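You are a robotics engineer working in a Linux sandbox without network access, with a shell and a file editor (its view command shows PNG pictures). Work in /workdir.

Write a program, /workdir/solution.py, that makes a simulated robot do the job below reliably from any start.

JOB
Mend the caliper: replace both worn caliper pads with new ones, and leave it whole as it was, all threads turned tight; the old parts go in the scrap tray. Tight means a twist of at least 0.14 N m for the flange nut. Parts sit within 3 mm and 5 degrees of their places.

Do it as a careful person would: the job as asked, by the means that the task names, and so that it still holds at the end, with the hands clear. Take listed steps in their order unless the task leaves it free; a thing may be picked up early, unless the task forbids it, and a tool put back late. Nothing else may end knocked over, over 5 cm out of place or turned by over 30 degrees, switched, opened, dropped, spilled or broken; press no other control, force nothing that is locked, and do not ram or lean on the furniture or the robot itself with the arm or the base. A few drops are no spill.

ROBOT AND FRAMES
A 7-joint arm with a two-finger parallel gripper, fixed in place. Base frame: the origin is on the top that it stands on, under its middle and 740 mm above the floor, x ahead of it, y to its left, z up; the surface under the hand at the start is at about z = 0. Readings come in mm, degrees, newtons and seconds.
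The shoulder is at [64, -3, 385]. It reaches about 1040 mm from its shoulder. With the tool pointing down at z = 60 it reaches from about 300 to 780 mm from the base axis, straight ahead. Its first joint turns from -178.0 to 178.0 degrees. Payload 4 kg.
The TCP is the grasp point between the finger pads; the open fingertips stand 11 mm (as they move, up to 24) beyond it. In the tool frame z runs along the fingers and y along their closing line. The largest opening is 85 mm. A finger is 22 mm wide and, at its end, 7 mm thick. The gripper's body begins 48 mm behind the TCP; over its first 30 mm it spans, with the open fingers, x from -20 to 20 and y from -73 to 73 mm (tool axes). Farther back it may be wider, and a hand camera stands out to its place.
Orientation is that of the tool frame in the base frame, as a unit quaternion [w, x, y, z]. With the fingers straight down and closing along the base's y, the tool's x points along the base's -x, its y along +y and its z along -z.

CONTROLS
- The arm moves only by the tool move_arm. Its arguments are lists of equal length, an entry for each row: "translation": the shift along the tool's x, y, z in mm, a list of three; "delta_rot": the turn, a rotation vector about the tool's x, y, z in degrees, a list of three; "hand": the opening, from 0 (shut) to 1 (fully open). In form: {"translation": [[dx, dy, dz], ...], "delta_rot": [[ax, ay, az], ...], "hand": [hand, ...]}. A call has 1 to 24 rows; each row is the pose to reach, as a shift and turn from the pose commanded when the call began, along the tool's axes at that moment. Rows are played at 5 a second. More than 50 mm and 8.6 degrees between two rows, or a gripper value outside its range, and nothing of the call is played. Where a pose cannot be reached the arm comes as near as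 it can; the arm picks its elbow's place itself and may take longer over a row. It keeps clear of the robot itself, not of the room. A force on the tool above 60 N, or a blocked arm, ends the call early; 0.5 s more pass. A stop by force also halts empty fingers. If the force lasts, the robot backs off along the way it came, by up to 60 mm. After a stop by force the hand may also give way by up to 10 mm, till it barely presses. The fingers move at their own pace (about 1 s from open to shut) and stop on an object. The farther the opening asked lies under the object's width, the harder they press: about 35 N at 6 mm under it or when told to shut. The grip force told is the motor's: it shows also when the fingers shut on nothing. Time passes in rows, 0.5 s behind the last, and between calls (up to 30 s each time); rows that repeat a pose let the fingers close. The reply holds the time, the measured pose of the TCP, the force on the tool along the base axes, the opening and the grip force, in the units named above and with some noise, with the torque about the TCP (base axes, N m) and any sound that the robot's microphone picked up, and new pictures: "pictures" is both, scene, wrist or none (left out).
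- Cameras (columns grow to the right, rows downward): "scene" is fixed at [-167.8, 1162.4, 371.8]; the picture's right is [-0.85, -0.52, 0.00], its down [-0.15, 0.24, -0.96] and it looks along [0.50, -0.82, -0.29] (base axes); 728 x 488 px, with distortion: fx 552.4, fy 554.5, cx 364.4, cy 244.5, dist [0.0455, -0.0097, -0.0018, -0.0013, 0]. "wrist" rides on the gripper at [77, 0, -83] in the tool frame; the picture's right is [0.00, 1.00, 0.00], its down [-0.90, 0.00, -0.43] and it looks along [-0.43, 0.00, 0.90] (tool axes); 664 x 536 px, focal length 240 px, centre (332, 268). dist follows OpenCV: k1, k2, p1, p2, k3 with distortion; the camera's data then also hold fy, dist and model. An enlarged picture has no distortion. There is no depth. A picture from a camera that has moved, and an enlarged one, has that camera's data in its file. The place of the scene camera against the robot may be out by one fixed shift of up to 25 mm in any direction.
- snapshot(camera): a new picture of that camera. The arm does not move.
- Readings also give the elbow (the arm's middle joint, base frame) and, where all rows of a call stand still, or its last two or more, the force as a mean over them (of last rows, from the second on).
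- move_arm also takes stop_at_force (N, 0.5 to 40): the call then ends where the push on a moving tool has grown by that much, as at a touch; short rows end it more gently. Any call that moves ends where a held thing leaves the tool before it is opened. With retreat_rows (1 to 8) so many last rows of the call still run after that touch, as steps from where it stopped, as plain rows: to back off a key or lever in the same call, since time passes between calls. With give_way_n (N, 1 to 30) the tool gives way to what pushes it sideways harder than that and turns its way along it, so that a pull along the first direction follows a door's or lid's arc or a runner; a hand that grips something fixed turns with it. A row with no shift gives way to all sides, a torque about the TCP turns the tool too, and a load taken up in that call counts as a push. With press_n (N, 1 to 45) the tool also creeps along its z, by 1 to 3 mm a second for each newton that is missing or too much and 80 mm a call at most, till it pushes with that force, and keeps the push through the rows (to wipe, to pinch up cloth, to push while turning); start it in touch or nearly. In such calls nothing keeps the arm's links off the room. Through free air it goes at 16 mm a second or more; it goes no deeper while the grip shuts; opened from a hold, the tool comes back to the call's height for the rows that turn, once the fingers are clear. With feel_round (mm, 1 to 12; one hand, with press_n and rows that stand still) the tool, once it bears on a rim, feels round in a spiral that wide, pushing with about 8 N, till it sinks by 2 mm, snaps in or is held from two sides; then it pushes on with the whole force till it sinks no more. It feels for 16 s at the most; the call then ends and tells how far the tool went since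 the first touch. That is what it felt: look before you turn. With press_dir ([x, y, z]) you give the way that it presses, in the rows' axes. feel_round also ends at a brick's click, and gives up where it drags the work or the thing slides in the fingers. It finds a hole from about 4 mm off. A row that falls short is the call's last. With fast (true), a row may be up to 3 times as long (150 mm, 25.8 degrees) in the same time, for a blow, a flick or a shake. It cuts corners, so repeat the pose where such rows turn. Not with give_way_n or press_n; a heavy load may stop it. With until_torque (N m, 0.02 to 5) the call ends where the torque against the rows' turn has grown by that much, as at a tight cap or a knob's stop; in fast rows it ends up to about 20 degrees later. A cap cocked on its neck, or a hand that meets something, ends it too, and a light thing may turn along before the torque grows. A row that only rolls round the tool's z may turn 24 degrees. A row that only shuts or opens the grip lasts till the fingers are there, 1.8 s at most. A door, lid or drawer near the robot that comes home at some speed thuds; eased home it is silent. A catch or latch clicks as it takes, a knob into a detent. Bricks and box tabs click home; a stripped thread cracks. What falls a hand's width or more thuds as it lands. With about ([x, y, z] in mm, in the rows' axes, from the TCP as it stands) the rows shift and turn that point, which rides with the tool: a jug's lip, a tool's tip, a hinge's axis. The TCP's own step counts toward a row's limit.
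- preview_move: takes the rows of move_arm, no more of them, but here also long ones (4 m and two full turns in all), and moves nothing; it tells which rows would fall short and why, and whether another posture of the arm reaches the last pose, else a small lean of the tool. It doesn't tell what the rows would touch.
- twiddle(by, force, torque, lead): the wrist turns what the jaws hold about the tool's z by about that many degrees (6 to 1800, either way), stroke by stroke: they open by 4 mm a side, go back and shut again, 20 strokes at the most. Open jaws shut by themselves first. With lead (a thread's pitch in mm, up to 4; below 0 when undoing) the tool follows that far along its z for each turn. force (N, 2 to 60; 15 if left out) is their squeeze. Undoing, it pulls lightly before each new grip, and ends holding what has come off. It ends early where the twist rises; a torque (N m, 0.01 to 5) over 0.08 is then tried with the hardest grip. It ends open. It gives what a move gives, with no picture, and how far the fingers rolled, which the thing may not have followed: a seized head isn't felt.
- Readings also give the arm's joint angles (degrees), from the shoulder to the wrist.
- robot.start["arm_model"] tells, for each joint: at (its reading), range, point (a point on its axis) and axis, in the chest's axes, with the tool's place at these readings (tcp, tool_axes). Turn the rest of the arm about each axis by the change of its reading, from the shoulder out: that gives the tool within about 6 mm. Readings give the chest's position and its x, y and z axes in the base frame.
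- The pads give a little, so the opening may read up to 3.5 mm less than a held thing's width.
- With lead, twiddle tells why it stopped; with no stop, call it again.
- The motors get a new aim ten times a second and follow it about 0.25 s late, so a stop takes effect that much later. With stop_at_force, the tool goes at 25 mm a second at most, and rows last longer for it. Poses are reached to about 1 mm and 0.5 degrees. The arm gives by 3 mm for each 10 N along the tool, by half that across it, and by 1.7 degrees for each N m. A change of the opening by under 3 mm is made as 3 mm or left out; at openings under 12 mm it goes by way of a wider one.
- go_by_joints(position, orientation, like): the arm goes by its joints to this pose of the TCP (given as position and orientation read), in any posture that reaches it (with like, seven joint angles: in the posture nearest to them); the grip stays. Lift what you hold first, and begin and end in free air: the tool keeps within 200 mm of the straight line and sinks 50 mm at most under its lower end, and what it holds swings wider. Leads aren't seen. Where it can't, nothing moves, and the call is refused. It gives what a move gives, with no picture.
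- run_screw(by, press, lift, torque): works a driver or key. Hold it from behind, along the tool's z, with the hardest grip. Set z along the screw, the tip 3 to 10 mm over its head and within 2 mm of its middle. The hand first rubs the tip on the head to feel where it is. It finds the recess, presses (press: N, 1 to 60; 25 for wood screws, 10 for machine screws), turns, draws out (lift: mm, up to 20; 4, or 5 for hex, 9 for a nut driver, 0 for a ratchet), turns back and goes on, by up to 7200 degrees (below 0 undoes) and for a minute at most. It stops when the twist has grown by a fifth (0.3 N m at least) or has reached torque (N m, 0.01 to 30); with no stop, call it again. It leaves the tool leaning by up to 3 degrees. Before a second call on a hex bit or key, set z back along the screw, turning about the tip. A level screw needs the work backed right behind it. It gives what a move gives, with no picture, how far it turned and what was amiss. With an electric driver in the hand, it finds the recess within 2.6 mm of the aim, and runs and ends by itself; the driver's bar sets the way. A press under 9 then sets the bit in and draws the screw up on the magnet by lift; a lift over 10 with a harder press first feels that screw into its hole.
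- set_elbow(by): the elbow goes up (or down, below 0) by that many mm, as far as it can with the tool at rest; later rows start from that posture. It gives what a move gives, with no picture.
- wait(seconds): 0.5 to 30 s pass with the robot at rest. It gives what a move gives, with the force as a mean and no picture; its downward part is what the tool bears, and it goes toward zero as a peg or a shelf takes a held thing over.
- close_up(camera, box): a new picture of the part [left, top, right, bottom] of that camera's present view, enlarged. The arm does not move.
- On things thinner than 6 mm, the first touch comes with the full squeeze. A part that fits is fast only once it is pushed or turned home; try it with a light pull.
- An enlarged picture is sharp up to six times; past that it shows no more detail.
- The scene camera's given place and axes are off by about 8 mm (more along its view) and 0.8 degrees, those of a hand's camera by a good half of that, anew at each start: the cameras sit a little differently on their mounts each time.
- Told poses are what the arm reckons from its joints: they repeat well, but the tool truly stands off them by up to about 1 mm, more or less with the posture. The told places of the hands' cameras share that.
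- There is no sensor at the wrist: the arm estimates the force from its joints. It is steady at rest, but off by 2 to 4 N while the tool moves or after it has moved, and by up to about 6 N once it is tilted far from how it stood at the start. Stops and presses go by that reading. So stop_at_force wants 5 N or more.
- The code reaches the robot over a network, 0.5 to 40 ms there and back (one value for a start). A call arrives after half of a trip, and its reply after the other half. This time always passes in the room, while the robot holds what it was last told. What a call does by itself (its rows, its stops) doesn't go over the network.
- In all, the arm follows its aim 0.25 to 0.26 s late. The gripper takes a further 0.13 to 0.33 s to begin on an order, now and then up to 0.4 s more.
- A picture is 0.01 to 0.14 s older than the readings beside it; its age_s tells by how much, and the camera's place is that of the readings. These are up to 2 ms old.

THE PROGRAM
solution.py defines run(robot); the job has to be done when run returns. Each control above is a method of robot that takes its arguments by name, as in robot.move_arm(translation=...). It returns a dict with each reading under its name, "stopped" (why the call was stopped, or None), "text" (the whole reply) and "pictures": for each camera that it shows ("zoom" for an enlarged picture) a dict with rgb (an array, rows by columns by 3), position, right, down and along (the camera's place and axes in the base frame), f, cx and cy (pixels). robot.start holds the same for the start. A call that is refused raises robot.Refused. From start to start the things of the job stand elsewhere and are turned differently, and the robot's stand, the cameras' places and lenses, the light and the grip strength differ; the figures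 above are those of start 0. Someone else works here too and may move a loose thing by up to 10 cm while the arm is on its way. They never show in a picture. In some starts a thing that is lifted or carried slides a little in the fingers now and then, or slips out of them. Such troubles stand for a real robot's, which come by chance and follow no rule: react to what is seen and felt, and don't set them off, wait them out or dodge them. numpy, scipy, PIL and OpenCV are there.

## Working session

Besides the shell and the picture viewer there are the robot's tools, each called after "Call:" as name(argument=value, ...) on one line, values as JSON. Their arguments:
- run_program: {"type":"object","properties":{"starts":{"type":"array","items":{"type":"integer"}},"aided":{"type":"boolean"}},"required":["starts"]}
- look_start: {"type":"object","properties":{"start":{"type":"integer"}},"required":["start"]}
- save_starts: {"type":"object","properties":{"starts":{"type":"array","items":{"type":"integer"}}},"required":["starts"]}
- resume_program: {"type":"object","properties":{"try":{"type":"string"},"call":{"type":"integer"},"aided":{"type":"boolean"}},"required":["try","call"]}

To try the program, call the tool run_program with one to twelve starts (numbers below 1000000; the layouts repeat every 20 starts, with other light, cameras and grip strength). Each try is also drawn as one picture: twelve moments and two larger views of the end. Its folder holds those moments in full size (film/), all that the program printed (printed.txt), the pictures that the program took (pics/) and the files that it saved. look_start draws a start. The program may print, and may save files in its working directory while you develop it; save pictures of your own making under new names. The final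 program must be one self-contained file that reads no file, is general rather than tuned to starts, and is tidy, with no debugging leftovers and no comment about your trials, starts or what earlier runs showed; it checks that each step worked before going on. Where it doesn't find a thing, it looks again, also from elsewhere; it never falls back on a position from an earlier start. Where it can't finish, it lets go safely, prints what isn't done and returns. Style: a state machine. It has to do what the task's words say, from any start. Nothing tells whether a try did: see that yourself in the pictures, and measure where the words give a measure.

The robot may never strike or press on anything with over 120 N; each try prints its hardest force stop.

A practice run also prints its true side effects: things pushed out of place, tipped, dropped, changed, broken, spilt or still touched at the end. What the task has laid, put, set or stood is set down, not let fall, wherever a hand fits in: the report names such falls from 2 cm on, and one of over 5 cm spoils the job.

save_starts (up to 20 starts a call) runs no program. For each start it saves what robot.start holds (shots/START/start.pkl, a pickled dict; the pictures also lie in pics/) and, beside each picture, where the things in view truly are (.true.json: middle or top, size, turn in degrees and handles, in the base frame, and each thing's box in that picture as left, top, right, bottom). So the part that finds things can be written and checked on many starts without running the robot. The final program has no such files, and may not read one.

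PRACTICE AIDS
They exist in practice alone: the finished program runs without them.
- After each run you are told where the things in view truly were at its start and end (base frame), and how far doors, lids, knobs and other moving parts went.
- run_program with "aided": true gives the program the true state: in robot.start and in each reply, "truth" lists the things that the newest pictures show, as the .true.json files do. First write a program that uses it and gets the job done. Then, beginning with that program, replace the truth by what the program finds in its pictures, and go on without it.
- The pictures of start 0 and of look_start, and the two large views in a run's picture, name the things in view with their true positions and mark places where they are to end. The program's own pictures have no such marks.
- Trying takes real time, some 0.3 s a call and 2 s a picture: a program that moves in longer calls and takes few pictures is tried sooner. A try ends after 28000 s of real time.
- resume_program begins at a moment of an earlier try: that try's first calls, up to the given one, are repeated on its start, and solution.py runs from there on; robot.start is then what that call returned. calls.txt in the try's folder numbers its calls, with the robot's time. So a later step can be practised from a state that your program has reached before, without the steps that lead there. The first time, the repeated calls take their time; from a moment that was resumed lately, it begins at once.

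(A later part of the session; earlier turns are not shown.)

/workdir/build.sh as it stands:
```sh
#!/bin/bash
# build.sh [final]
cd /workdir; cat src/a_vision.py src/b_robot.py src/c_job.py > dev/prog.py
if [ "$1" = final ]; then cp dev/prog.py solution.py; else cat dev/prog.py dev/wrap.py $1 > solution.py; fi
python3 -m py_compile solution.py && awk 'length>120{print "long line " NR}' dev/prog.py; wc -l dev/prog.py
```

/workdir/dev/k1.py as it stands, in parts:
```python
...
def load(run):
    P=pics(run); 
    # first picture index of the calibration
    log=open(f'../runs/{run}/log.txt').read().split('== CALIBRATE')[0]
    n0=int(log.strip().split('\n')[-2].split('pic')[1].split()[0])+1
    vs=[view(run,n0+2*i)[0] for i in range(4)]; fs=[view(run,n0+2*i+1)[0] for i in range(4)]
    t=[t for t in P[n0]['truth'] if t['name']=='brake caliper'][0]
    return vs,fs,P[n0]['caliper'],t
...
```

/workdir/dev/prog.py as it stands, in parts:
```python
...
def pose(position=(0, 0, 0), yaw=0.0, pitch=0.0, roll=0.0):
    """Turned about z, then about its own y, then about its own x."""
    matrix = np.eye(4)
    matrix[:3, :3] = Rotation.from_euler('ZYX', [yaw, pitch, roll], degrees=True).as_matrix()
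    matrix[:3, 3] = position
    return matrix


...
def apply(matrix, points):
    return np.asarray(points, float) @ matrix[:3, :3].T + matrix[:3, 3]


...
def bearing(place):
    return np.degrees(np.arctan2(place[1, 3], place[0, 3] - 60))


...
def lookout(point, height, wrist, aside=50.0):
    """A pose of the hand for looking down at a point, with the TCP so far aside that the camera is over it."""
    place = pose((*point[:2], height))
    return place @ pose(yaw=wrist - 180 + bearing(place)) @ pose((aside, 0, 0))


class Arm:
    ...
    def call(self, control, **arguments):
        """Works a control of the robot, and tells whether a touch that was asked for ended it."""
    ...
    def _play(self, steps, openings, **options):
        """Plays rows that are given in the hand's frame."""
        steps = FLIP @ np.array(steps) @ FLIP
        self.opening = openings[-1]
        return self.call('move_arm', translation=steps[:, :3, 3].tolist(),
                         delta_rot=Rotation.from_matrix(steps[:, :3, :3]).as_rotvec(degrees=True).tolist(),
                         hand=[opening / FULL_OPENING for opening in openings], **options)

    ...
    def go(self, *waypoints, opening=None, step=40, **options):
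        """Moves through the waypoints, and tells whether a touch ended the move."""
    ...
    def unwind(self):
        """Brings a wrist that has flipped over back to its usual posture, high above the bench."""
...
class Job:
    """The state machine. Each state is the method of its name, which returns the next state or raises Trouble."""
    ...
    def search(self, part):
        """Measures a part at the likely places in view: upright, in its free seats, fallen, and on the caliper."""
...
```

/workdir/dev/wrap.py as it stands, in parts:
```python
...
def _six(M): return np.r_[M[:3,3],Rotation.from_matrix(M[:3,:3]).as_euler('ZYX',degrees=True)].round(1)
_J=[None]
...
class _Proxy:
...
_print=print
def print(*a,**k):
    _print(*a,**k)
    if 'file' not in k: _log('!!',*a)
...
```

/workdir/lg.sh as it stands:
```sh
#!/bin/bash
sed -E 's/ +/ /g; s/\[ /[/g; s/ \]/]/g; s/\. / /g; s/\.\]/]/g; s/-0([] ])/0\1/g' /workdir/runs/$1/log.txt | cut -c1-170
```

```bash
cd /workdir; ./lg.sh 039_start1018 | grep -E 'call|==' | grep -v 'move_arm 2 .*q.*[0-9]\] $' | head -60; ./lg.sh 039_start1013 | grep -E 'call|==' | head -40
```

```text
0 == FIND_CALIPER
1 call move_arm 8 [-26 487 323 0] q [96 29 -7 83 4 68 77] elbow [45 205 752] stopped in row 1: 
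1 == RECOVER
2 == FIND_CALIPER
3 call move_arm 8 [-25 487 323 0] q [96 29 -7 83 4 68 77] elbow [46 205 752] stopped in row 1: 
3 == RECOVER
5 == FIND_CALIPER
6 call move_arm 8 [-25 487 323 0] q [95 29 -7 83 4 68 77] elbow [46 205 752] stopped in row 1: 
6 == RECOVER
8 == FIND_CALIPER
8 call move_arm 8 [-25 487 323 0] q [95 29 -7 83 4 68 77] elbow [47 205 752] stopped in row 1: 
8 == RECOVER
10 == FIND_CALIPER
11 call move_arm 8 [-25 487 323 0] q [95 29 -7 83 4 68 77] elbow [47 205 752] stopped in row 1: 
11 == RECOVER
12 == FIND_CALIPER
13 call move_arm 8 [-25 487 323 0] q [95 29 -8 83 4 68 77] elbow [48 205 752] stopped in row 1: 
13 == RECOVER
15 == FIND_CALIPER
17 call move_arm 8 [190 407 390 27] q [63 18 -13 88 4 74 131] elbow [124 113 785] 
22 call move_arm 15 [191 408 390 -63] q [74 17 3 89 -1 74 46] elbow [99 120 786] 
27 call move_arm 15 [190 408 390 -153] q [86 18 19 89 -6 74 -39] elbow [75 128 785] 
30 call move_arm 15 [190 408 389 172] q [90 18 24 89 -7 74 -72] elbow [66 131 785] stopped in row 7: 
30 == RECOVER
32 == FIND_CALIPER
38 call move_arm 24 [190 408 390 -10] q [66 18 -8 88 2 74 96] elbow [116 115 786] 
40 call move_arm 7 [190 408 390 27] q [61 18 -16 88 5 74 130] elbow [128 110 785] 
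44 call move_arm 15 [190 408 390 -63] q [72 18 0 89 0 74 45] elbow [103 119 786] 
50 call move_arm 15 [190 408 390 -153] q [84 17 16 89 -5 74 -40] elbow [79 126 786] 
54 call move_arm 15 [190 408 390 128] q [90 18 24 89 -7 75 -117] elbow [66 133 784] stopped in row 13:
54 == RECOVER
56 == FIND_CALIPER
61 call move_arm 24 [190 408 390 -54] q [65 18 -9 88 3 74 51] elbow [118 114 786] 
64 call move_arm 13 [190 408 389 27] q [54 19 -25 88 8 74 127] elbow [144 108 783] 
69 call move_arm 15 [190 408 391 -62] q [67 18 -8 88 3 75 43] elbow [116 117 785] 
74 call move_arm 15 [190 408 390 -153] q [78 17 8 89 -3 74 -42] elbow [91 122 786] 
79 call move_arm 15 [190 408 389 117] q [90 18 25 89 -8 74 -127] elbow [65 132 784] 
81 call move_arm 7 [190 408 389 117] q [90 18 25 89 -8 74 -127] elbow [65 132 784] stopped in row 1: 
81 == RECOVER
82 == FIND_CALIPER
88 call move_arm 24 [190 408 390 -68] q [66 18 -8 89 2 74 38] elbow [116 114 786] 
91 call move_arm 15 [190 408 390 27] q [53 20 -26 88 8 75 127] elbow [148 108 782] 
96 call move_arm 15 [190 408 389 -62] q [66 18 -9 88 3 74 43] elbow [117 115 786] 
101 call move_arm 15 [190 408 390 -153] q [78 17 8 89 -3 74 -42] elbow [92 122 786] 
106 call move_arm 15 [190 408 390 118] q [90 18 25 89 -7 75 -127] elbow [65 133 784] 
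108 call move_arm 7 [189 408 390 118] q [90 18 24 89 -7 75 -127] elbow [66 133 784] stopped in row 2: 
108 == RECOVER
110 == FIND_CALIPER
115 call move_arm 24 [190 408 390 -67] q [66 18 -8 89 2 74 38] elbow [116 113 786] 
118 call move_arm 15 [190 408 390 27] q [53 20 -26 88 9 75 127] elbow [148 108 782] 
123 call move_arm 15 [190 408 391 -63] q [66 18 -9 88 3 74 42] elbow [118 116 785] 
128 call move_arm 15 [190 408 390 -153] q [78 17 8 89 -2 74 -42] elbow [92 122 786] 
133 call move_arm 15 [189 407 390 117] q [90 18 24 90 -8 74 -127] elbow [66 131 785] 
135 call move_arm 7 [189 407 390 117] q [90 18 24 90 -8 74 -127] elbow [66 130 785] stopped in row 1: 
135 == RECOVER
136 == FIND_CALIPER
142 call move_arm 24 [190 408 390 -67] q [66 18 -8 88 3 74 38] elbow [117 115 786] 
145 call move_arm 15 [190 408 390 27] q [53 19 -26 88 9 74 127] elbow [146 106 783] 
150 call move_arm 15 [190 408 390 -62] q [66 18 -8 88 3 74 43] elbow [118 115 785] 
155 call move_arm 15 [191 408 389 -153] q [78 17 8 89 -3 74 -42] elbow [91 122 786] 
0 == FIND_CALIPER
2 call move_arm 7 [190 408 390 27] q [66 18 -9 88 3 74 132] elbow [118 114 786] 
7 call move_arm 15 [190 408 390 -63] q [79 17 9 89 -3 74 48] elbow [90 123 786] 
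12 call move_arm 15 [189 408 390 -153] q [90 18 24 89 -7 74 -37] elbow [66 132 784] 
17 call move_arm 15 [190 407 390 117] q [90 18 25 90 -8 74 -127] elbow [65 131 785] 
19 call move_arm 5 [190 407 389 117] q [90 18 25 90 -8 74 -127] elbow [66 131 785] stopped in row 2: 
19 == RECOVER
20 call move_arm 2 [190 407 390 117] q [90 18 25 90 -8 74 -127] elbow [66 131 785] 
21 call move_arm 2 [190 407 390 117] q [90 18 25 90 -8 74 -127] elbow [66 131 785] 
21 == FIND_CALIPER
26 call move_arm 24 [190 408 390 -67] q [66 18 -8 88 3 74 38] elbow [117 115 786] 
30 call move_arm 15 [190 408 390 27] q [53 19 -26 88 8 74 127] elbow [147 106 783] 
35 call move_arm 15 [190 408 390 -63] q [66 18 -8 88 3 74 42] elbow [117 115 785] 
40 call move_arm 15 [190 408 390 -153] q [78 17 8 89 -2 74 -42] elbow [92 122 786] 
45 call move_arm 15 [190 408 390 118] q [90 18 24 89 -7 75 -127] elbow [66 132 784] 
47 call move_arm 5 [190 408 390 118] q [90 18 24 89 -7 74 -127] elbow [66 132 784] stopped in row 1: 
47 == RECOVER
48 call move_arm 2 [190 408 390 118] q [90 18 24 89 -7 75 -127] elbow [66 132 784] 
48 call move_arm 2 [190 408 390 118] q [90 18 24 89 -7 75 -127] elbow [66 132 784] 
48 == FIND_CALIPER
54 call move_arm 24 [190 408 390 -67] q [66 18 -9 89 3 74 38] elbow [117 113 786] 
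57 call move_arm 15 [190 408 390 27] q [53 20 -26 88 9 75 127] elbow [149 108 782] 
62 call move_arm 15 [190 408 390 -62] q [66 18 -9 88 3 74 42] elbow [118 115 785] 
67 call move_arm 15 [190 408 390 -153] q [78 17 7 89 -2 74 -43] elbow [93 121 786] 
72 call move_arm 14 [190 408 390 117] q [89 18 24 89 -7 74 -127] elbow [68 131 785] 
75 call move_arm 5 [201 472 300 114] q [87 31 22 87 -12 64 -128] elbow [77 216 746] 
75 == CALIBRATE
77 call move_arm 4 [207 474 230 114] q [86 36 20 92 -15 55 -126] elbow [86 250 722] 
80 call move_arm 15 [182 409 200 -156] q [70 31 -4 107 3 42 -53] elbow [140 203 744] 
84 call move_arm 15 [247 383 230 -66] q [43 32 -30 105 21 49 30] elbow [225 144 744] 
88 call move_arm 15 [272 450 200 24] q [36 49 -50 92 42 60 105] elbow [319 179 664] 
```

```bash
cd /workdir; cat > dev/x7.py <<'E'
def run(robot):
    job=Job(_Proxy(robot)); _J[0]=job; arm=job.arm
    def say(t): _print(t,f"{arm.reading['clock']:.0f}",_six(arm.hand)[:4].round(),np.round(arm.reading['joint angles']).astype(int),np.round(arm.reading['elbow']).astype(int))
    def attempt(t,f):
        try: f(); say(t)
        except Trouble as e: say(t+' FAILED '+str(e)[:70])
    say('start')
    attempt('unwind by joints',lambda:arm.unwind())
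    spot=apply(pose(yaw=65),(450,0,0))
    for how in ('elbow','joints','still'):
        for w in (135,45,-45,-135): attempt(f'w{w}',lambda:arm.go(lookout(spot,390,w,0)))
        if how=='elbow': attempt(how,lambda:arm.call('set_elbow',by=40)); _print(arm.reading['text'][:160])
        if how=='joints':
            q=list(arm.reading['joint angles']); 
            attempt(how,lambda:arm.call('go_by_joints',position=list(arm.reading['position']),orientation=list(arm.reading['orientation']),like=[65,q[1],0,q[3],0,q[5],q[6]]))
        if how=='still': attempt(how,lambda:arm._play([np.eye(4)]*20,[85]*20))
        attempt('on',lambda:arm.go(lookout((275,480),300,-135)))
E
./build.sh dev/x7.py; grep -n "" runs/037_start1013/calls.txt | awk '{print $1,$2,$4}' | tail -90 | tr '\n' ';'
```

```text
1331 dev/prog.py
145:145 363.3 close_up;146:146 364.6 move_arm;147:147 366.8 move_arm;148:148 366.8 close_up;149:149 367.7 move_arm;150:150 369.8 move_arm;151:151 370.8 move_arm;152:152 371.9 move_arm;153:153 373.6 move_arm;154:154 377.0 move_arm;155:155 377.9 move_arm;156:156 380.0 move_arm;157:157 380.0 close_up;158:158 381.7 move_arm;159:159 382.7 move_arm;160:160 384.4 move_arm;161:161 385.9 move_arm;162:162 387.2 move_arm;163:163 388.1 move_arm;164:164 388.1 close_up;165:165 389.5 move_arm;166:166 391.2 move_arm;167:167 391.3 close_up;168:168 396.5 move_arm;169:169 396.5 close_up;170:170 397.5 move_arm;171:171 399.5 move_arm;172:172 400.6 move_arm;173:173 401.7 move_arm;174:174 403.2 move_arm;175:175 406.5 move_arm;176:176 407.6 move_arm;177:177 413.0 move_arm;178:178 414.1 move_arm;179:179 414.1 close_up;180:180 415.8 move_arm;181:181 416.8 move_arm;182:182 418.7 move_arm;183:183 420.5 move_arm;184:184 421.6 move_arm;185:185 422.5 move_arm;186:186 422.5 close_up;187:187 423.9 move_arm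;188:188 426.2 move_arm;189:189 426.2 close_up;190:190 426.4 close_up;191:191 431.6 move_arm;192:192 431.6 close_up;193:193 432.6 move_arm;194:194 434.6 move_arm;195:195 435.7 move_arm;196:196 436.8 move_arm;197:197 438.3 move_arm;198:198 441.6 move_arm;199:199 442.8 move_arm;200:200 448.2 move_arm;201:201 449.5 move_arm;202:202 449.6 close_up;203:203 451.3 move_arm;204:204 452.3 move_arm;205:205 454.1 move_arm;206:206 455.8 move_arm;207:207 457.1 move_arm;208:208 458.0 move_arm;209:209 458.0 close_up;210:210 459.5 move_arm;211:211 464.8 move_arm;212:212 465.9 move_arm;213:213 466.0 close_up;214:214 467.2 move_arm;215:215 469.3 move_arm;216:216 470.3 move_arm;217:217 471.5 move_arm;218:218 473.2 move_arm;219:219 474.7 move_arm;220:220 476.0 move_arm;221:221 481.3 move_arm;222:222 483.4 move_arm;223:223 484.2 move_arm;224:224 484.9 move_arm;225:225 485.6 move_arm;226:226 486.3 move_arm;227:227 487.0 move_arm;228:228 487.7 move_arm;229:229 488.5 move_arm;230:230 489.2 move_arm;231:231 489.9 move_arm;232:232 490.6 move_arm;233:233 491.3 move_arm;234:234 496.4 move_arm;
```

Call:
run_program(starts=[1018], aided=true)

```text
start 1018: the program ran to its end; ended at 63 s after 23 calls; force stops 0; side effects: none; picture: runs/040_start1018/film.png
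truly, at the start (base frame, mm): pad retainer middle [275.0, 480.0, 92.0], turned -90.0 degrees; new caliper pad middle [236.0, 250.0, 45.0], turned -90.0 degrees; new caliper pad middle [311.0, 250.0, 45.0], turned -90.0 degrees; flange nut middle [275.0, 550.0, 104.0], turned -90.0 degrees; flange nut middle [275.0, 410.0, 104.0], turned -90.0 degrees; worn caliper pad middle [256.0, 480.0, 73.0], turned -90.0 degrees; worn caliper pad middle [294.0, 480.0, 73.0], turned 90.0 degrees; scrap top [275.0, 730.0, 16.0], turned -90.0 degrees; brake caliper middle [275.0, 480.0, 63.0], turned -90.0 degrees
truly, at the end (base frame, mm): pad retainer middle [275.0, 480.0, 92.0], turned -90.0 degrees; new caliper pad middle [236.0, 250.0, 45.0], turned -90.0 degrees; new caliper pad middle [311.0, 250.0, 45.0], turned -90.0 degrees; flange nut middle [275.0, 550.0, 104.0], turned -90.0 degrees; flange nut middle [275.0, 410.0, 104.0], turned -90.0 degrees; worn caliper pad middle [256.0, 480.0, 73.0], turned -90.0 degrees; worn caliper pad middle [294.0, 480.0, 73.0], turned 90.0 degrees; scrap top [275.0, 730.0, 16.0], turned -90.0 degrees; brake caliper middle [275.0, 480.0, 63.0], turned -90.0 degrees; caliper board middle [305.0, 480.0, 13.0], turned -90.0 degrees; scrap tray middle [275.0, 730.0, 27.0], turned -90.0 degrees; caliper leaflet middle [580.0, 480.0, 133.0], turned -90.0 degrees
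start 0 [-25. 487. 323.   0.] [96 29 -6 83  3 68 77] [ 45 205 752]
unwind by joints FAILED the arm was blocked (arm near the robot's body); the commanded pose is 3 [ -8. 475. 334. -11.] [92 28 -9 84  4 70 68] [ 60 196 757]
w135 4 [190. 408. 390.  27.] [ 62  18 -13  88   4  74 131] [125 112 785]
w45 8 [190. 408. 390. -63.] [74 18  3 88 -1 74 46] [100 121 786]
w-45 11 [ 190.  408.  390. -153.] [ 85  18  18  89  -6  74 -39] [ 76 129 785]
w-135 14 [190. 408. 390. 117.] [  90   18   24   90   -7   74 -128] [ 67 130 785]
elbow 15 [190. 408. 390. 118.] [  90   18   24   90   -7   74 -128] [ 67 130 785]
clock: 15.2
position: [190.1, 407.9, 390.3]
orientation: [-0.003, 0.855, -0.519, 0.001]
wrist_force: [0.2, -1.2, -0.3]
ft_torque: [0.17, 0.02, -0.02]
finger_gap
on 17 [258. 526. 299. 111.] [  80   40   21   70  -14   72 -129] [112 266 707]
w135 26 [190. 409. 390.  27.] [ 40  24 -47  88  18  76 118] [192 102 771]
w45 29 [190. 408. 390. -63.] [ 53  20 -28  88   9  75  36] [150 108 781]
w-45 32 [ 190.  408.  390. -153.] [ 64  18 -11  89   3  74 -48] [120 112 786]
w-135 35 [190. 408. 390. 117.] [  76   17    4   89   -1   74 -134] [ 96 121 786]
joints 36 [190. 408. 390. 117.] [  71   18   -2   88    1   74 -136] [107 118 786]
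on 38 [257. 526. 299. 111.] [  69   39    0   70    0   71 -138] [159 247 711]
w135 47 [190. 409. 390.  27.] [ 29  36 -76  87  35  84 102] [279 109 727]
w45 50 [190. 408. 389. -63.] [ 38  25 -51  88  20  77  26] [200 101 768]
w-45 53 [ 190.  407.  391. -153.] [ 50  20 -30  88  10  75 -55] [155 105 781]
w-135 57 [190. 408. 390. 118.] [  63   18  -12   88    4   74 -138] [123 113 785]
still 61 [190. 408. 390. 118.] [  63   18  -12   88    4   74 -138] [123 113 785]
on 63 [258. 526. 300. 111.] [  64   40  -10   69    7   72 -143] [182 239 709]
```

View /workdir/runs/037_start1013/film.png

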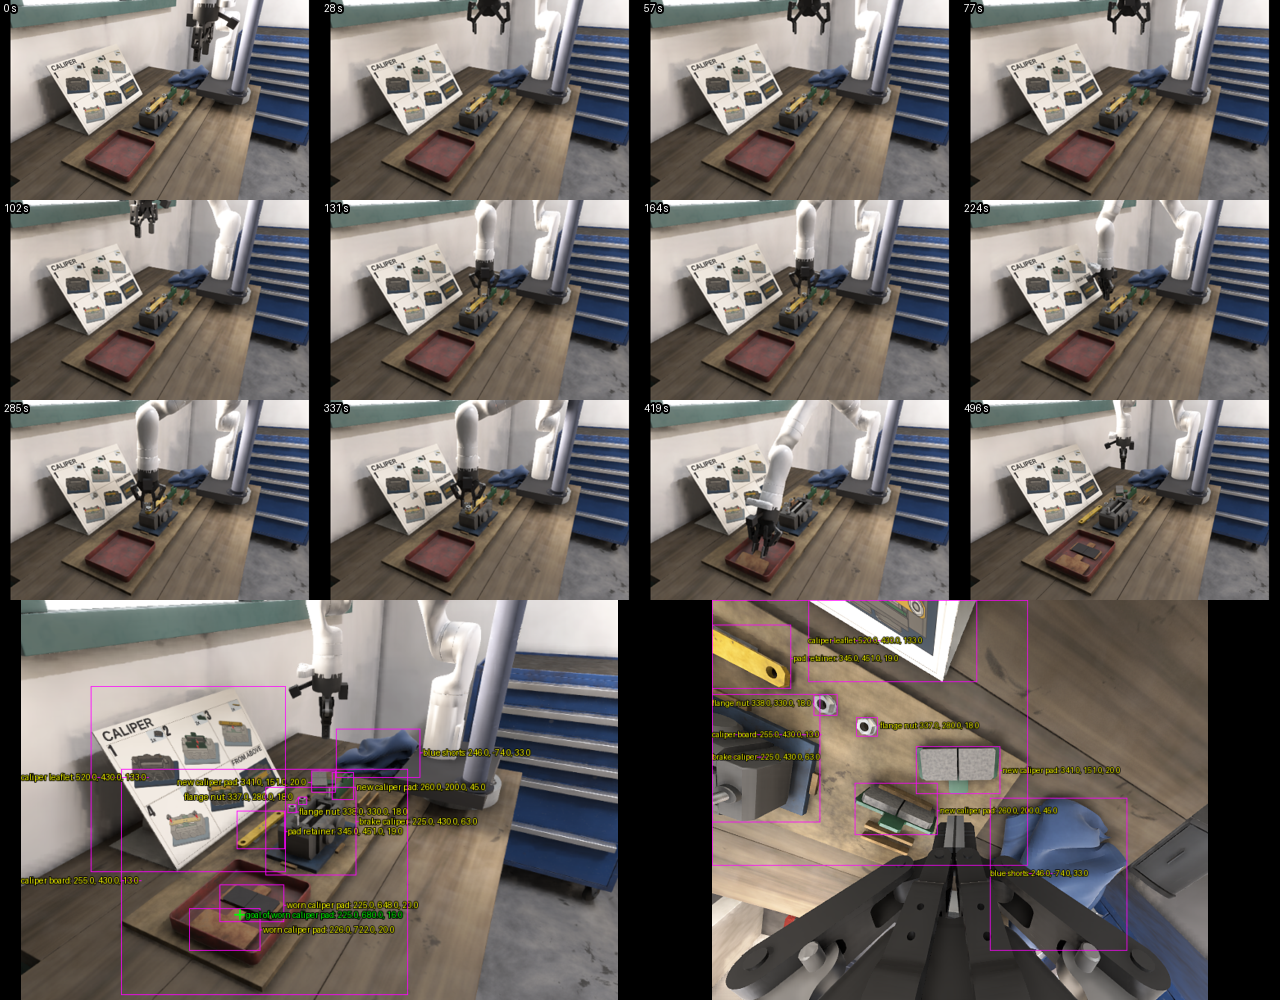

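View /workdir/runs/037_start1019/film.png

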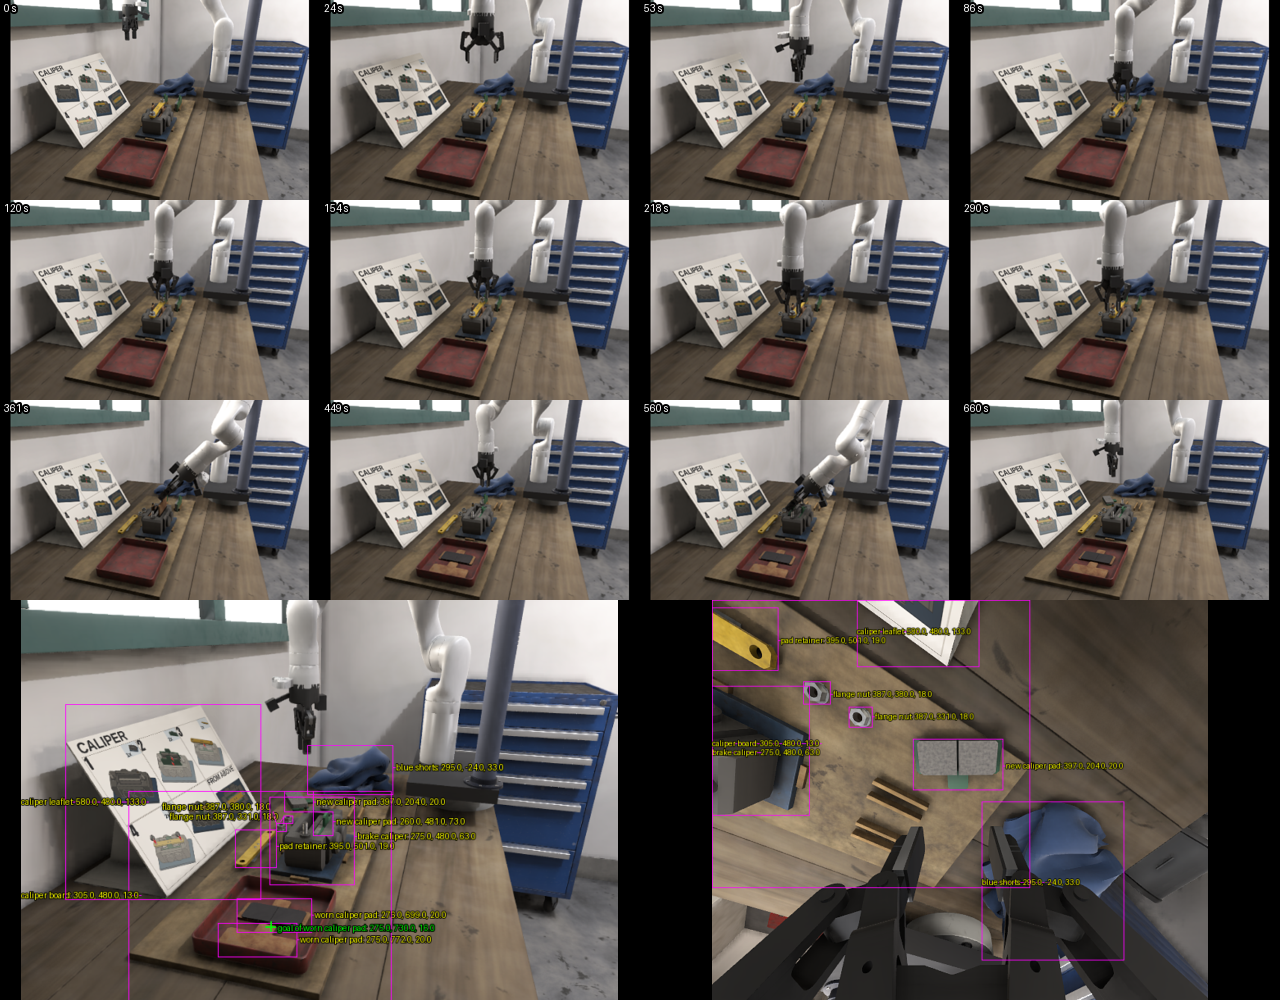

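```bash
cd /workdir; cat > solution.py <<'E'
import numpy as np
def run(robot):
    s=robot.start
    print(s['text'])
E
grep -n "" runs/037_start1019/calls.txt | awk '{print $1,$2,$4}' | sed 's/^[0-9]*://' | tail -130 | tr '\n' ';'; ls runs/037_start1019/pics | grep png | tail -50 | tr '\n' ' '
```

```text
217 471.1 move_arm;218 472.3 move_arm;219 473.6 move_arm;220 475.6 move_arm;221 475.6 close_up;222 476.8 move_arm;223 477.9 move_arm;224 477.9 close_up;225 479.1 move_arm;226 481.1 move_arm;227 482.2 move_arm;228 483.4 move_arm;229 484.6 move_arm;230 486.0 move_arm;231 487.9 move_arm;232 487.9 close_up;233 489.1 move_arm;234 490.2 move_arm;235 490.3 close_up;236 491.4 move_arm;237 493.4 move_arm;238 494.5 move_arm;239 495.8 move_arm;240 497.0 move_arm;241 498.3 move_arm;242 500.3 move_arm;243 500.3 close_up;244 501.5 move_arm;245 502.6 move_arm;246 502.7 close_up;247 503.8 move_arm;248 505.9 move_arm;249 506.9 move_arm;250 508.1 move_arm;251 509.2 move_arm;252 510.6 move_arm;253 512.5 move_arm;254 512.5 close_up;255 513.7 move_arm;256 514.9 move_arm;257 514.9 close_up;258 516.1 move_arm;259 518.2 move_arm;260 519.2 move_arm;261 520.4 move_arm;262 521.6 move_arm;263 522.9 move_arm;264 524.9 move_arm;265 524.9 close_up;266 526.1 move_arm;267 530.6 move_arm;268 530.6 close_up;269 532.1 move_arm;270 533.3 move_arm;271 533.3 close_up;272 534.6 move_arm;273 536.6 move_arm;274 537.7 move_arm;275 538.8 move_arm;276 540.4 move_arm;277 541.9 move_arm;278 543.2 move_arm;279 548.6 move_arm;280 551.7 move_arm;281 551.8 close_up;282 552.4 close_up;283 554.5 move_arm;284 555.5 move_arm;285 560.0 move_arm;286 561.2 move_arm;287 563.9 move_arm;288 565.0 move_arm;289 566.2 move_arm;290 566.2 close_up;291 566.7 close_up;292 568.2 move_arm;293 569.3 move_arm;294 573.7 move_arm;295 574.9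 move_arm;296 577.8 move_arm;297 578.9 move_arm;298 580.1 move_arm;299 580.1 close_up;300 580.5 close_up;301 582.1 move_arm;302 583.1 move_arm;303 587.6 move_arm;304 588.8 move_arm;305 591.6 move_arm;306 592.7 move_arm;307 593.9 move_arm;308 593.9 close_up;309 594.3 close_up;310 595.8 move_arm;311 596.9 move_arm;312 601.3 move_arm;313 602.5 move_arm;314 605.2 move_arm;315 606.4 move_arm;316 607.5 move_arm;317 607.5 close_up;318 607.9 close_up;319 609.5 move_arm;320 610.5 move_arm;321 615.0 move_arm;322 616.2 move_arm;323 619.1 move_arm;324 620.2 move_arm;325 621.4 move_arm;326 621.4 close_up;327 621.8 close_up;328 623.3 move_arm;329 624.4 move_arm;330 628.8 move_arm;331 629.9 move_arm;332 632.7 move_arm;333 634.6 move_arm;334 636.2 move_arm;335 637.2 move_arm;336 638.2 move_arm;337 639.2 move_arm;338 640.3 move_arm;339 641.3 move_arm;340 646.8 move_arm;341 648.9 move_arm;342 653.7 move_arm;343 654.8 move_arm;344 656.5 move_arm;345 657.9 move_arm;346 660.2 move_arm;078_zoom.png 090_zoom.png 097_zoom.png 101_zoom.png 123_zoom.png 125_zoom.png 136_zoom.png 143_zoom.png 146_zoom.png 156_zoom.png 164_zoom.png 167_zoom.png 169_zoom.png 180_zoom.png 187_zoom.png 191_zoom.png 192_zoom.png 194_zoom.png 205_zoom.png 212_zoom.png 215_zoom.png 225_zoom.png 226_zoom.png 233_zoom.png 237_zoom.png 248_zoom.png 250_zoom.png 259_zoom.png 262_zoom.png 270_zoom.png 273_zoom.png 282_zoom.png 285_zoom.png 293_zoom.png 296_zoom.png 304_zoom.png 308_zoom.png 311_zoom.png 321_zoom.png 322_zoom.png 331_zoom.png 332_zoom.png 340_zoom.png 341_zoom.png 350_zoom.png 351_zoom.png 359_zoom.png 360_zoom.png 368_zoom.png 369_zoom.png 
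```

Call:
resume_program(try="037_start1013", call=220, aided=true)

```text
start 1013: the program ran to its end; ended at 476 s after 0 calls; force stops 0; side effects: pc pad is still touched; picture: runs/041_start1013/film.png
truly, at the start (base frame, mm): pad retainer middle [225.0, 430.0, 92.0], turned -90.0 degrees; new caliper pad middle [185.0, 200.0, 45.0], turned -90.0 degrees; new caliper pad middle [260.0, 200.0, 45.0], turned -90.0 degrees; flange nut middle [225.0, 500.0, 104.0], turned -90.0 degrees; flange nut middle [225.0, 360.0, 104.0], turned -90.0 degrees; worn caliper pad middle [206.0, 430.0, 73.0], turned -90.0 degrees; worn caliper pad middle [244.0, 430.0, 73.0], turned 90.0 degrees; scrap top [225.0, 680.0, 16.0], turned -90.0 degrees; brake caliper middle [225.0, 430.0, 63.0], turned -90.0 degrees; caliper board middle [255.0, 430.0, 13.0], turned -90.0 degrees; scrap tray middle [225.0, 680.0, 27.0], turned -90.0 degrees
truly, at the end (base frame, mm): pad retainer middle [345.0, 451.0, 19.0], turned -90.0 degrees; new caliper pad middle [186.0, 200.0, 173.0], turned -90.0 degrees; new caliper pad middle [260.0, 200.0, 45.0], turned -90.0 degrees; flange nut middle [337.0, 280.0, 18.0], turned 30.0 degrees; flange nut middle [338.0, 330.0, 18.0], turned 30.0 degrees; worn caliper pad middle [226.0, 722.0, 20.0], turned 180.0 degrees; worn caliper pad middle [225.0, 648.0, 20.0], turned 0.0 degrees; scrap top [225.0, 680.0, 16.0], turned -90.0 degrees; brake caliper middle [225.0, 430.0, 63.0], turned -90.0 degrees; caliper board middle [255.0, 430.0, 13.0], turned -90.0 degrees; blue shorts middle [246.0, -74.0, 33.0], its own corners (two of the hem, then the upper outer ends) [[237.0, -126.0, 1.0], [354.0, -121.0, 1.0],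 [368.0, -13.0, 3.0], [219.0, 14.0, 3.0]], the middle of its top edge [324.0, -57.0, 1.0], 18% lying open; caliper leaflet middle [520.0, 430.0, 133.0], turned -89.0 degrees
clock: 476.0
position: [186.9, 200.7, 212.6]
orientation: [0.002, 0.934, 0.001, -0.358]
wrist_force: [-1.0, 1.4, -3.1]
ft_torque: [-0.32, -0.1, 0.05]
finger_gap: 28.0
gripper_force: 36.5
joint angles: [55.9, 40.3, 35.8, 118.0, -35.2, 76.5, 5.3]
elbow: [220.0, 224.0, 703.1]
joints allow a turn about the tool's z of: [220.0, -300.0]
chest position: [0.1, -0.0, 384.6]
chest axes: [[1.0, 0.0, 0.0], [0.0, 1.0, 0.0], [0.0, 0.0, 1.0]]
stops so far: 2
```

Call:
resume_program(try="037_start1013", call=222, aided=true)

```text
start 1013: the program ran to its end; ended at 483 s after 0 calls; force stops 0; side effects: pc pad is still touched; picture: runs/042_start1013/film.png
truly, at the start (base frame, mm): pad retainer middle [225.0, 430.0, 92.0], turned -90.0 degrees; new caliper pad middle [185.0, 200.0, 45.0], turned -90.0 degrees; new caliper pad middle [260.0, 200.0, 45.0], turned -90.0 degrees; flange nut middle [225.0, 500.0, 104.0], turned -90.0 degrees; flange nut middle [225.0, 360.0, 104.0], turned -90.0 degrees; worn caliper pad middle [206.0, 430.0, 73.0], turned -90.0 degrees; worn caliper pad middle [244.0, 430.0, 73.0], turned 90.0 degrees; scrap top [225.0, 680.0, 16.0], turned -90.0 degrees; brake caliper middle [225.0, 430.0, 63.0], turned -90.0 degrees; caliper board middle [255.0, 430.0, 13.0], turned -90.0 degrees; scrap tray middle [225.0, 680.0, 27.0], turned -90.0 degrees
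truly, at the end (base frame, mm): pad retainer middle [345.0, 451.0, 19.0], turned -90.0 degrees; new caliper pad middle [191.0, 322.0, 181.0], turned 90.0 degrees; new caliper pad middle [260.0, 200.0, 45.0], turned -90.0 degrees; flange nut middle [337.0, 280.0, 18.0], turned 30.0 degrees; flange nut middle [338.0, 330.0, 18.0], turned 30.0 degrees; worn caliper pad middle [226.0, 722.0, 20.0], turned 180.0 degrees; worn caliper pad middle [225.0, 648.0, 20.0], turned 0.0 degrees; scrap top [225.0, 680.0, 16.0], turned -90.0 degrees; brake caliper middle [225.0, 430.0, 63.0], turned -90.0 degrees; caliper board middle [255.0, 430.0, 13.0], turned -90.0 degrees; caliper leaflet middle [520.0, 430.0, 133.0], turned -89.0 degrees; scrap tray middle [225.0, 680.0, 27.0], turned -90.0 degrees; blue shorts middle [246.0, -74.0, 33.0], its own corners (two of the hem, then the upper outer ends) [[237.0, -126.0, 1.0], [354.0, -121.0, 1.0], [368.0, -13.0, 3.0], [219.0, 14.0, 3.0]], the middle of its top edge [324.0, -57.0, 1.0], 18% lying open
clock: 483.4
position: [213.6, 321.8, 212.0]
orientation: [0.021, -0.002, 1.0, -0.002]
wrist_force: [-1.0, 1.1, -2.2]
ft_torque: [-0.19, -0.34, 0.03]
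finger_gap: 28.0
gripper_force: 36.5
joint angles: [97.6, 26.7, 42.2, 121.3, -24.6, 39.7, 140.6]
elbow: [41.0, 192.0, 759.1]
out of reach, approached as far as the arm can: row 8 (row 8: the arm would meet the robot's body; short by 13.0 mm and 5.0 degrees)
joints allow a turn about the tool's z of: [0.0, 0.0]
chest position: [0.1, -0.0, 384.6]
chest axes: [[1.0, 0.0, 0.0], [0.0, 1.0, 0.0], [0.0, 0.0, 1.0]]
stops so far: 2
```

```bash
cd /workdir; python3 - <<'E'
import glob,re,numpy as np
rows=[]
for f in sorted(glob.glob('runs/0[23]*/log.txt')):
    st=None
    for l in open(f):
        if '==' in l: st=l.split()[-1]
        m=re.search(r' q \[([-\d ]+)\]',l)
        if m and 'lower' in l: rows.append((f.split('/')[1],st,np.array(m.group(1).split(),int)))
print(len(rows))
import collections
by=collections.defaultdict(list)
for r,s,q in rows: by[s].append(q)
for s,Q in by.items():
    Q=np.array(Q); print(s,len(Q),'min',Q.min(0),'med',np.median(Q,0).astype(int),'max',Q.max(0))
r0=rows[-1][0]
for r,s,q in rows:
    if r=='033_start'+r.split('start')[1] and r==[x for x,_,_ in rows if x.startswith('033')][0]: print(s,q)
E
python3 - <<'E'
from PIL import Image
names=['233','237','248','250','259','308','311','321','322']
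ims=[Image.open(f'/workdir/runs/037_start1019/pics/{n}_zoom.png').resize((498,402)) for n in names]
M=Image.new('RGB',(498*3,402*3))
for i,im in enumerate(ims): M.paste(im,(498*(i%3),402*(i//3)))
M.save('/tmp/m.png')
E
```

```text
571
INSTALL 188 min [  33   36  -83   46 -138  -99 -127] med [ 73  52  18 101 -26  38  33] max [111  90  70 142  67  94 101]
PARK 119 min [ 31  36  -8  49 -48   1  -3] med [ 72  54  20  95 -26  41  34] max [ 92  74  39 127  23  67 142]
UNDO_NUT 40 min [  62   38   -5   61  -53   26 -130] med [  90   52   35   92  -38   50 -107] max [101  68  55 117   5  72 -74]
SCRAP 71 min [ 57  56 -21  45 -53  -7  33] med [109  62  27  90  16  26  59] max [123  77  40 111  49  45  80]
RUN_DOWN_NUT 61 min [ 32  38 -57  58 -51  29  67] med [ 53  52 -25  92  32  50  90] max [ 91  70  54 116  57  72 137]
SEAT_NUT 60 min [ 32  38 -58  59 -43  26  66] med [ 54  55 -18  91  23  52  97] max [ 95  71  44 116  58  72 148]
TIGHTEN_NUT 30 min [ 55  38 -16  62 -60  26  88] med [ 88  50  31  93 -31  48 134] max [103  70  63 116  19  75 173]
GIVE_UP 2 min [  2  45 -40 109 -56 -12  56] med [ 28  54 -15 113 -36   7  91] max [ 55  64   9 118 -16  27 127]
UNDO_NUT [  77   41   14  108  -17   33 -113]
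PARK [ 82  41  21 108 -23  36  13]
PARK [ 62  54  14 104 -27  24  31]
UNDO_NUT [  98   61   50   79  -49   62 -101]
PARK [ 92  56  36  78 -35  57  10]
PARK [ 64  53  20 112 -47  22  53]
PARK [ 87  52  26  88 -28  46  40]
PARK [ 73  65  24  72 -30  49  48]
SCRAP [120  60  36  99  19  34  65]
SCRAP [ 81  68  14  66 -46  25  50]
SCRAP [118  61  39 100  16  30  70]
SCRAP [ 76  62   6  83 -53  16  65]
INSTALL [ 67  40   3 139 -44   3  69]
INSTALL [ 80  48  11  95 -12  40  27]
INSTALL [ 82  47  43 133 -76  31 -67]
INSTALL [ 76  49  11  92 -13  41  32]
INSTALL [ 66  64  10  71 -13  47  37]
INSTALL [ 78  50  11  88 -13  44  28]
INSTALL [ 62  54  12 102 -22  27  25]
INSTALL [ 80  40  17 109 -20  32  11]
RUN_DOWN_NUT [ 60  41 -12 107  14  34  99]
RUN_DOWN_NUT [ 38  52 -48 105  51  48  67]
SEAT_NUT [ 42  49 -40 106  46  43  71]
SEAT_NUT [ 62  41  -8 108  10  32 102]
TIGHTEN_NUT [ 57  42 -16 107  19  33 128]
INSTALL [ 59  52  14 110 -30  21  38]
INSTALL [ 87  53  25  80 -25  52   5]
RUN_DOWN_NUT [ 71  52  -4  78   4  50 104]
RUN_DOWN_NUT [ 47  66 -57  76  56  67  72]
SEAT_NUT [ 47  67 -57  76  57  67  72]
SEAT_NUT [ 91  56  35  79 -36  56 134]
TIGHTEN_NUT [ 91  56  34  79 -35  56 166]
```

View /tmp/m.png

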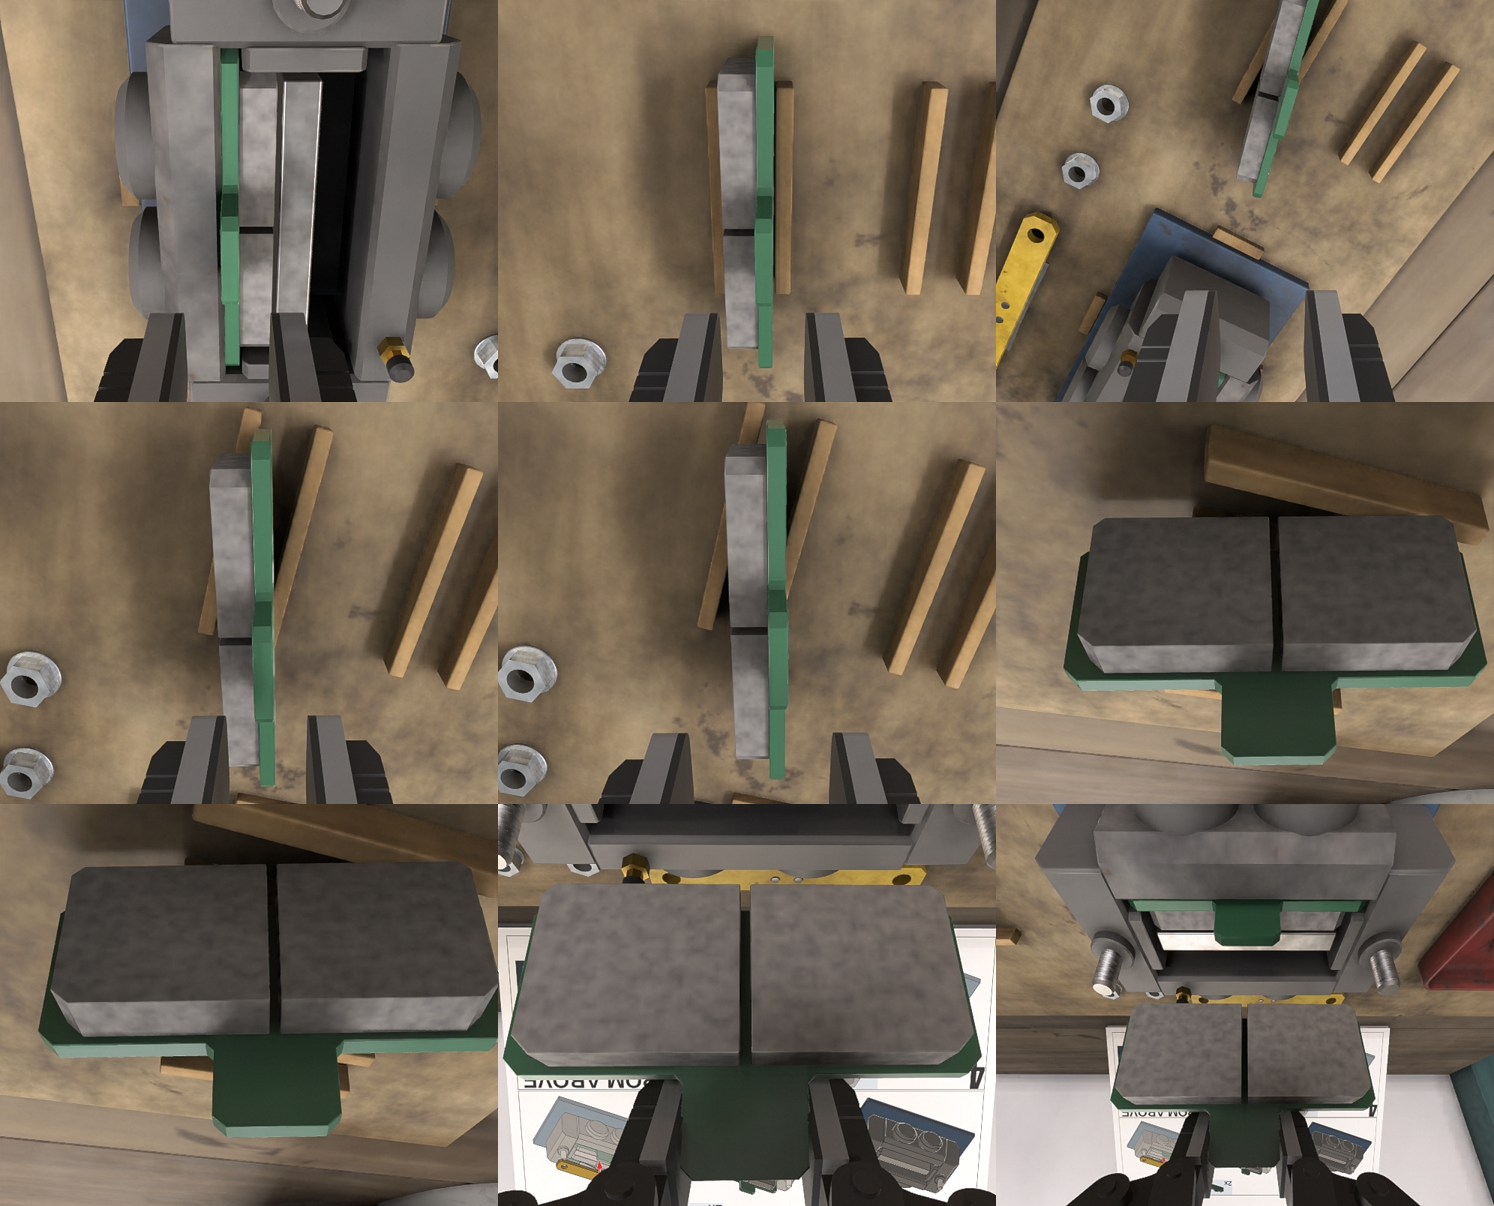

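```bash
cd /workdir; python3 - <<'E'
import pickle,numpy as np
am=pickle.load(open('/workdir/shots/1013/start.pkl','rb'))['arm_model']
open('dev/x7.py','w').write('''
def run(robot):
    if 'arm_model' not in robot.start: robot.start['arm_model']=%r
    job=Job(_Proxy(robot)); _J[0]=job; arm=job.arm; arm.opening=0
    def say(t): _print(t,f"{arm.reading['clock']:.1f}",_six(arm.hand).round(1),np.round(arm.reading['joint angles']).astype(int),np.round(arm.reading['elbow']).astype(int),arm.gap)
    def attempt(t,f):
        try: f(); say(t)
        except Trouble as e: say(t+' FAILED '+str(e)[:70])
    say('start')
    for i in range(3): attempt('elbow',lambda:arm.call('set_elbow',by=200)); _print([l for l in arm.reading['text'].split('\\n') if 'elbow' in l])
    q=list(arm.reading['joint angles'])
    attempt('joints',lambda:arm.call('go_by_joints',position=list(arm.reading['position']),orientation=list(arm.reading['orientation']),like=[float(bearing(arm.hand)),q[1],0,q[3],0,q[5],q[6]]))
    for w in (-100,100,-100):
        attempt('go',lambda:arm.go(lookout((225,430),220,w,0)))
        attempt('elbow',lambda:arm.call('set_elbow',by=200))
'''%{k:np.array(v).tolist() for k,v in am.items()})
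E
./build.sh dev/x7.py; grep -n "LEVEL\b\|LOOSE\|SEATED =\|GRIPPED" src/a_vision.py | head; grep -n "^def \|^class " src/a_vision.py
```

```text
1331 dev/prog.py
429:LEVEL = (20, 20, 0.05, 0.02, 0.02, 20)
430:LOOSE = (10, 10, 8, 15, 15, 10)
431:SEATED = (2.5, 2.5, 2.5, 0.5, 0.5, 1)
434:GRIPPED = (4, 0.3, 4, 0.4, 8, 0.4)
22:class Trouble(Exception):
26:class NoWay(Trouble):
32:def pose(position=(0, 0, 0), yaw=0.0, pitch=0.0, roll=0.0):
40:def nudge(twist):
47:def apply(matrix, points):
51:def raised(place, height):
55:def yaw_of(place):
59:def lean(place, other=np.eye(4)):
64:def apart(place, other):
68:def wrap(angle, period=360):
74:def prism(outline, low, high, axis=2):
79:def oblong(left, right, near, far, chamfer=0.0):
84:def polygon(radius, sides=24, centre=(0, 0)):
89:class Solid:
124:class Shape:
165:def caliper_shape():
182:def pad_shape(colour, lining):
189:def tray_shape():
208:def tip_depth(gap):
214:def hand_shape(gap):
250:def likeness(rgb, colour):
258:def likenesses(rgb, colours):
268:def camera_pose(picture):
275:class View:
314:def likeliest_caliper(view):
333:def likely_places(view, shape, postures, frame):
365:class Trace:
415:def settle(terms, slack, so_far, reach):
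438:def upright(shape, place):
443:def fit(shape, place, views, slack, reach, others=(), pivot=None):
454:def agreement(shape, place, views, others=()):
466:def best_fit(shape, guesses, views, slack, reach, others=(), pivot=None):
481:def calibrate(views, finger_views, caliper):
```

Call:
resume_program(try="037_start1013", call=222, aided=true)

```text
start 1013: the program ran to its end; ended at 514 s after 14 calls; force stops 0; side effects: pc pad is still touched; picture: runs/043_start1013/film.png
truly, at the start (base frame, mm): pad retainer middle [225.0, 430.0, 92.0], turned -90.0 degrees; new caliper pad middle [185.0, 200.0, 45.0], turned -90.0 degrees; new caliper pad middle [260.0, 200.0, 45.0], turned -90.0 degrees; flange nut middle [225.0, 500.0, 104.0], turned -90.0 degrees; flange nut middle [225.0, 360.0, 104.0], turned -90.0 degrees; worn caliper pad middle [206.0, 430.0, 73.0], turned -90.0 degrees; worn caliper pad middle [244.0, 430.0, 73.0], turned 90.0 degrees; scrap top [225.0, 680.0, 16.0], turned -90.0 degrees; brake caliper middle [225.0, 430.0, 63.0], turned -90.0 degrees; caliper board middle [255.0, 430.0, 13.0], turned -90.0 degrees; scrap tray middle [225.0, 680.0, 27.0], turned -90.0 degrees
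truly, at the end (base frame, mm): pad retainer middle [345.0, 451.0, 19.0], turned -90.0 degrees; new caliper pad middle [247.0, 418.0, 188.0], turned -121.0 degrees; new caliper pad middle [260.0, 200.0, 45.0], turned -90.0 degrees; flange nut middle [337.0, 280.0, 18.0], turned 30.0 degrees; flange nut middle [338.0, 330.0, 18.0], turned 30.0 degrees; worn caliper pad middle [226.0, 722.0, 20.0], turned 180.0 degrees; worn caliper pad middle [225.0, 648.0, 20.0], turned 0.0 degrees; scrap top [225.0, 680.0, 16.0], turned -90.0 degrees; brake caliper middle [225.0, 430.0, 63.0], turned -90.0 degrees; caliper board middle [255.0, 430.0, 13.0], turned -90.0 degrees; caliper leaflet middle [520.0, 430.0, 133.0], turned -89.0 degrees; scrap tray middle [225.0, 680.0, 27.0], turned -90.0 degrees
start 483.4 [213.6 321.8 212.    0.2  -2.4  -0.2] [ 98  27  42 121 -25  40 141] [ 41 192 759] 28.0
elbow 484.3 [213.4 321.8 212.2   0.1  -2.3  -0.2] [ 98  27  42 121 -25  40 141] [ 41 192 759] 28.0
['elbow: [41.0, 192.0, 759.1]']
elbow 485.1 [213.4 321.8 212.2   0.1  -2.3  -0.2] [ 98  27  42 121 -25  40 141] [ 41 192 759] 28.0
['elbow: [41.0, 192.0, 759.1]']
elbow 485.9 [213.4 321.8 212.2   0.1  -2.3  -0.2] [ 98  27  42 121 -25  40 141] [ 41 192 759] 28.0
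['elbow: [41.0, 192.0, 759.1]']
joints 488.1 [213.5 321.9 212.7   0.   -2.4  -0.5] [ 73  23   8 120  -2  36 116] [114 155 772] 28.0
go 495.3 [224.7 430.1 220.4 148.8   0.2   0.2] [106  45  62 101 -44  63 -60] [-16 292 678] 28.0
elbow 497.3 [225.2 430.2 220.5 148.8   0.1   0.3] [ 84  34  23 100 -16  50 -85] [ 89 234 733] 28.0
go 504.1 [225.1 429.5 219.9 -11.   -0.1   0.1] [ 48  37 -33  99  25  52  78] [234 181 723] 28.0
elbow 505.7 [224.8 429.5 220.  -10.6  -0.3   0.1] [65 33 -6 99  5 48 96] [162 203 739] 28.0
go 512.3 [224.8 430.1 220.2 149.   -0.2   0.1] [ 99  39  48 101 -34  56 -69] [ 26 266 709] 28.0
elbow 513.9 [225.7 430.  219.6 149.1  -0.2   0.1] [ 86  34  25 100 -18  50 -83] [ 85 236 732] 28.0
```

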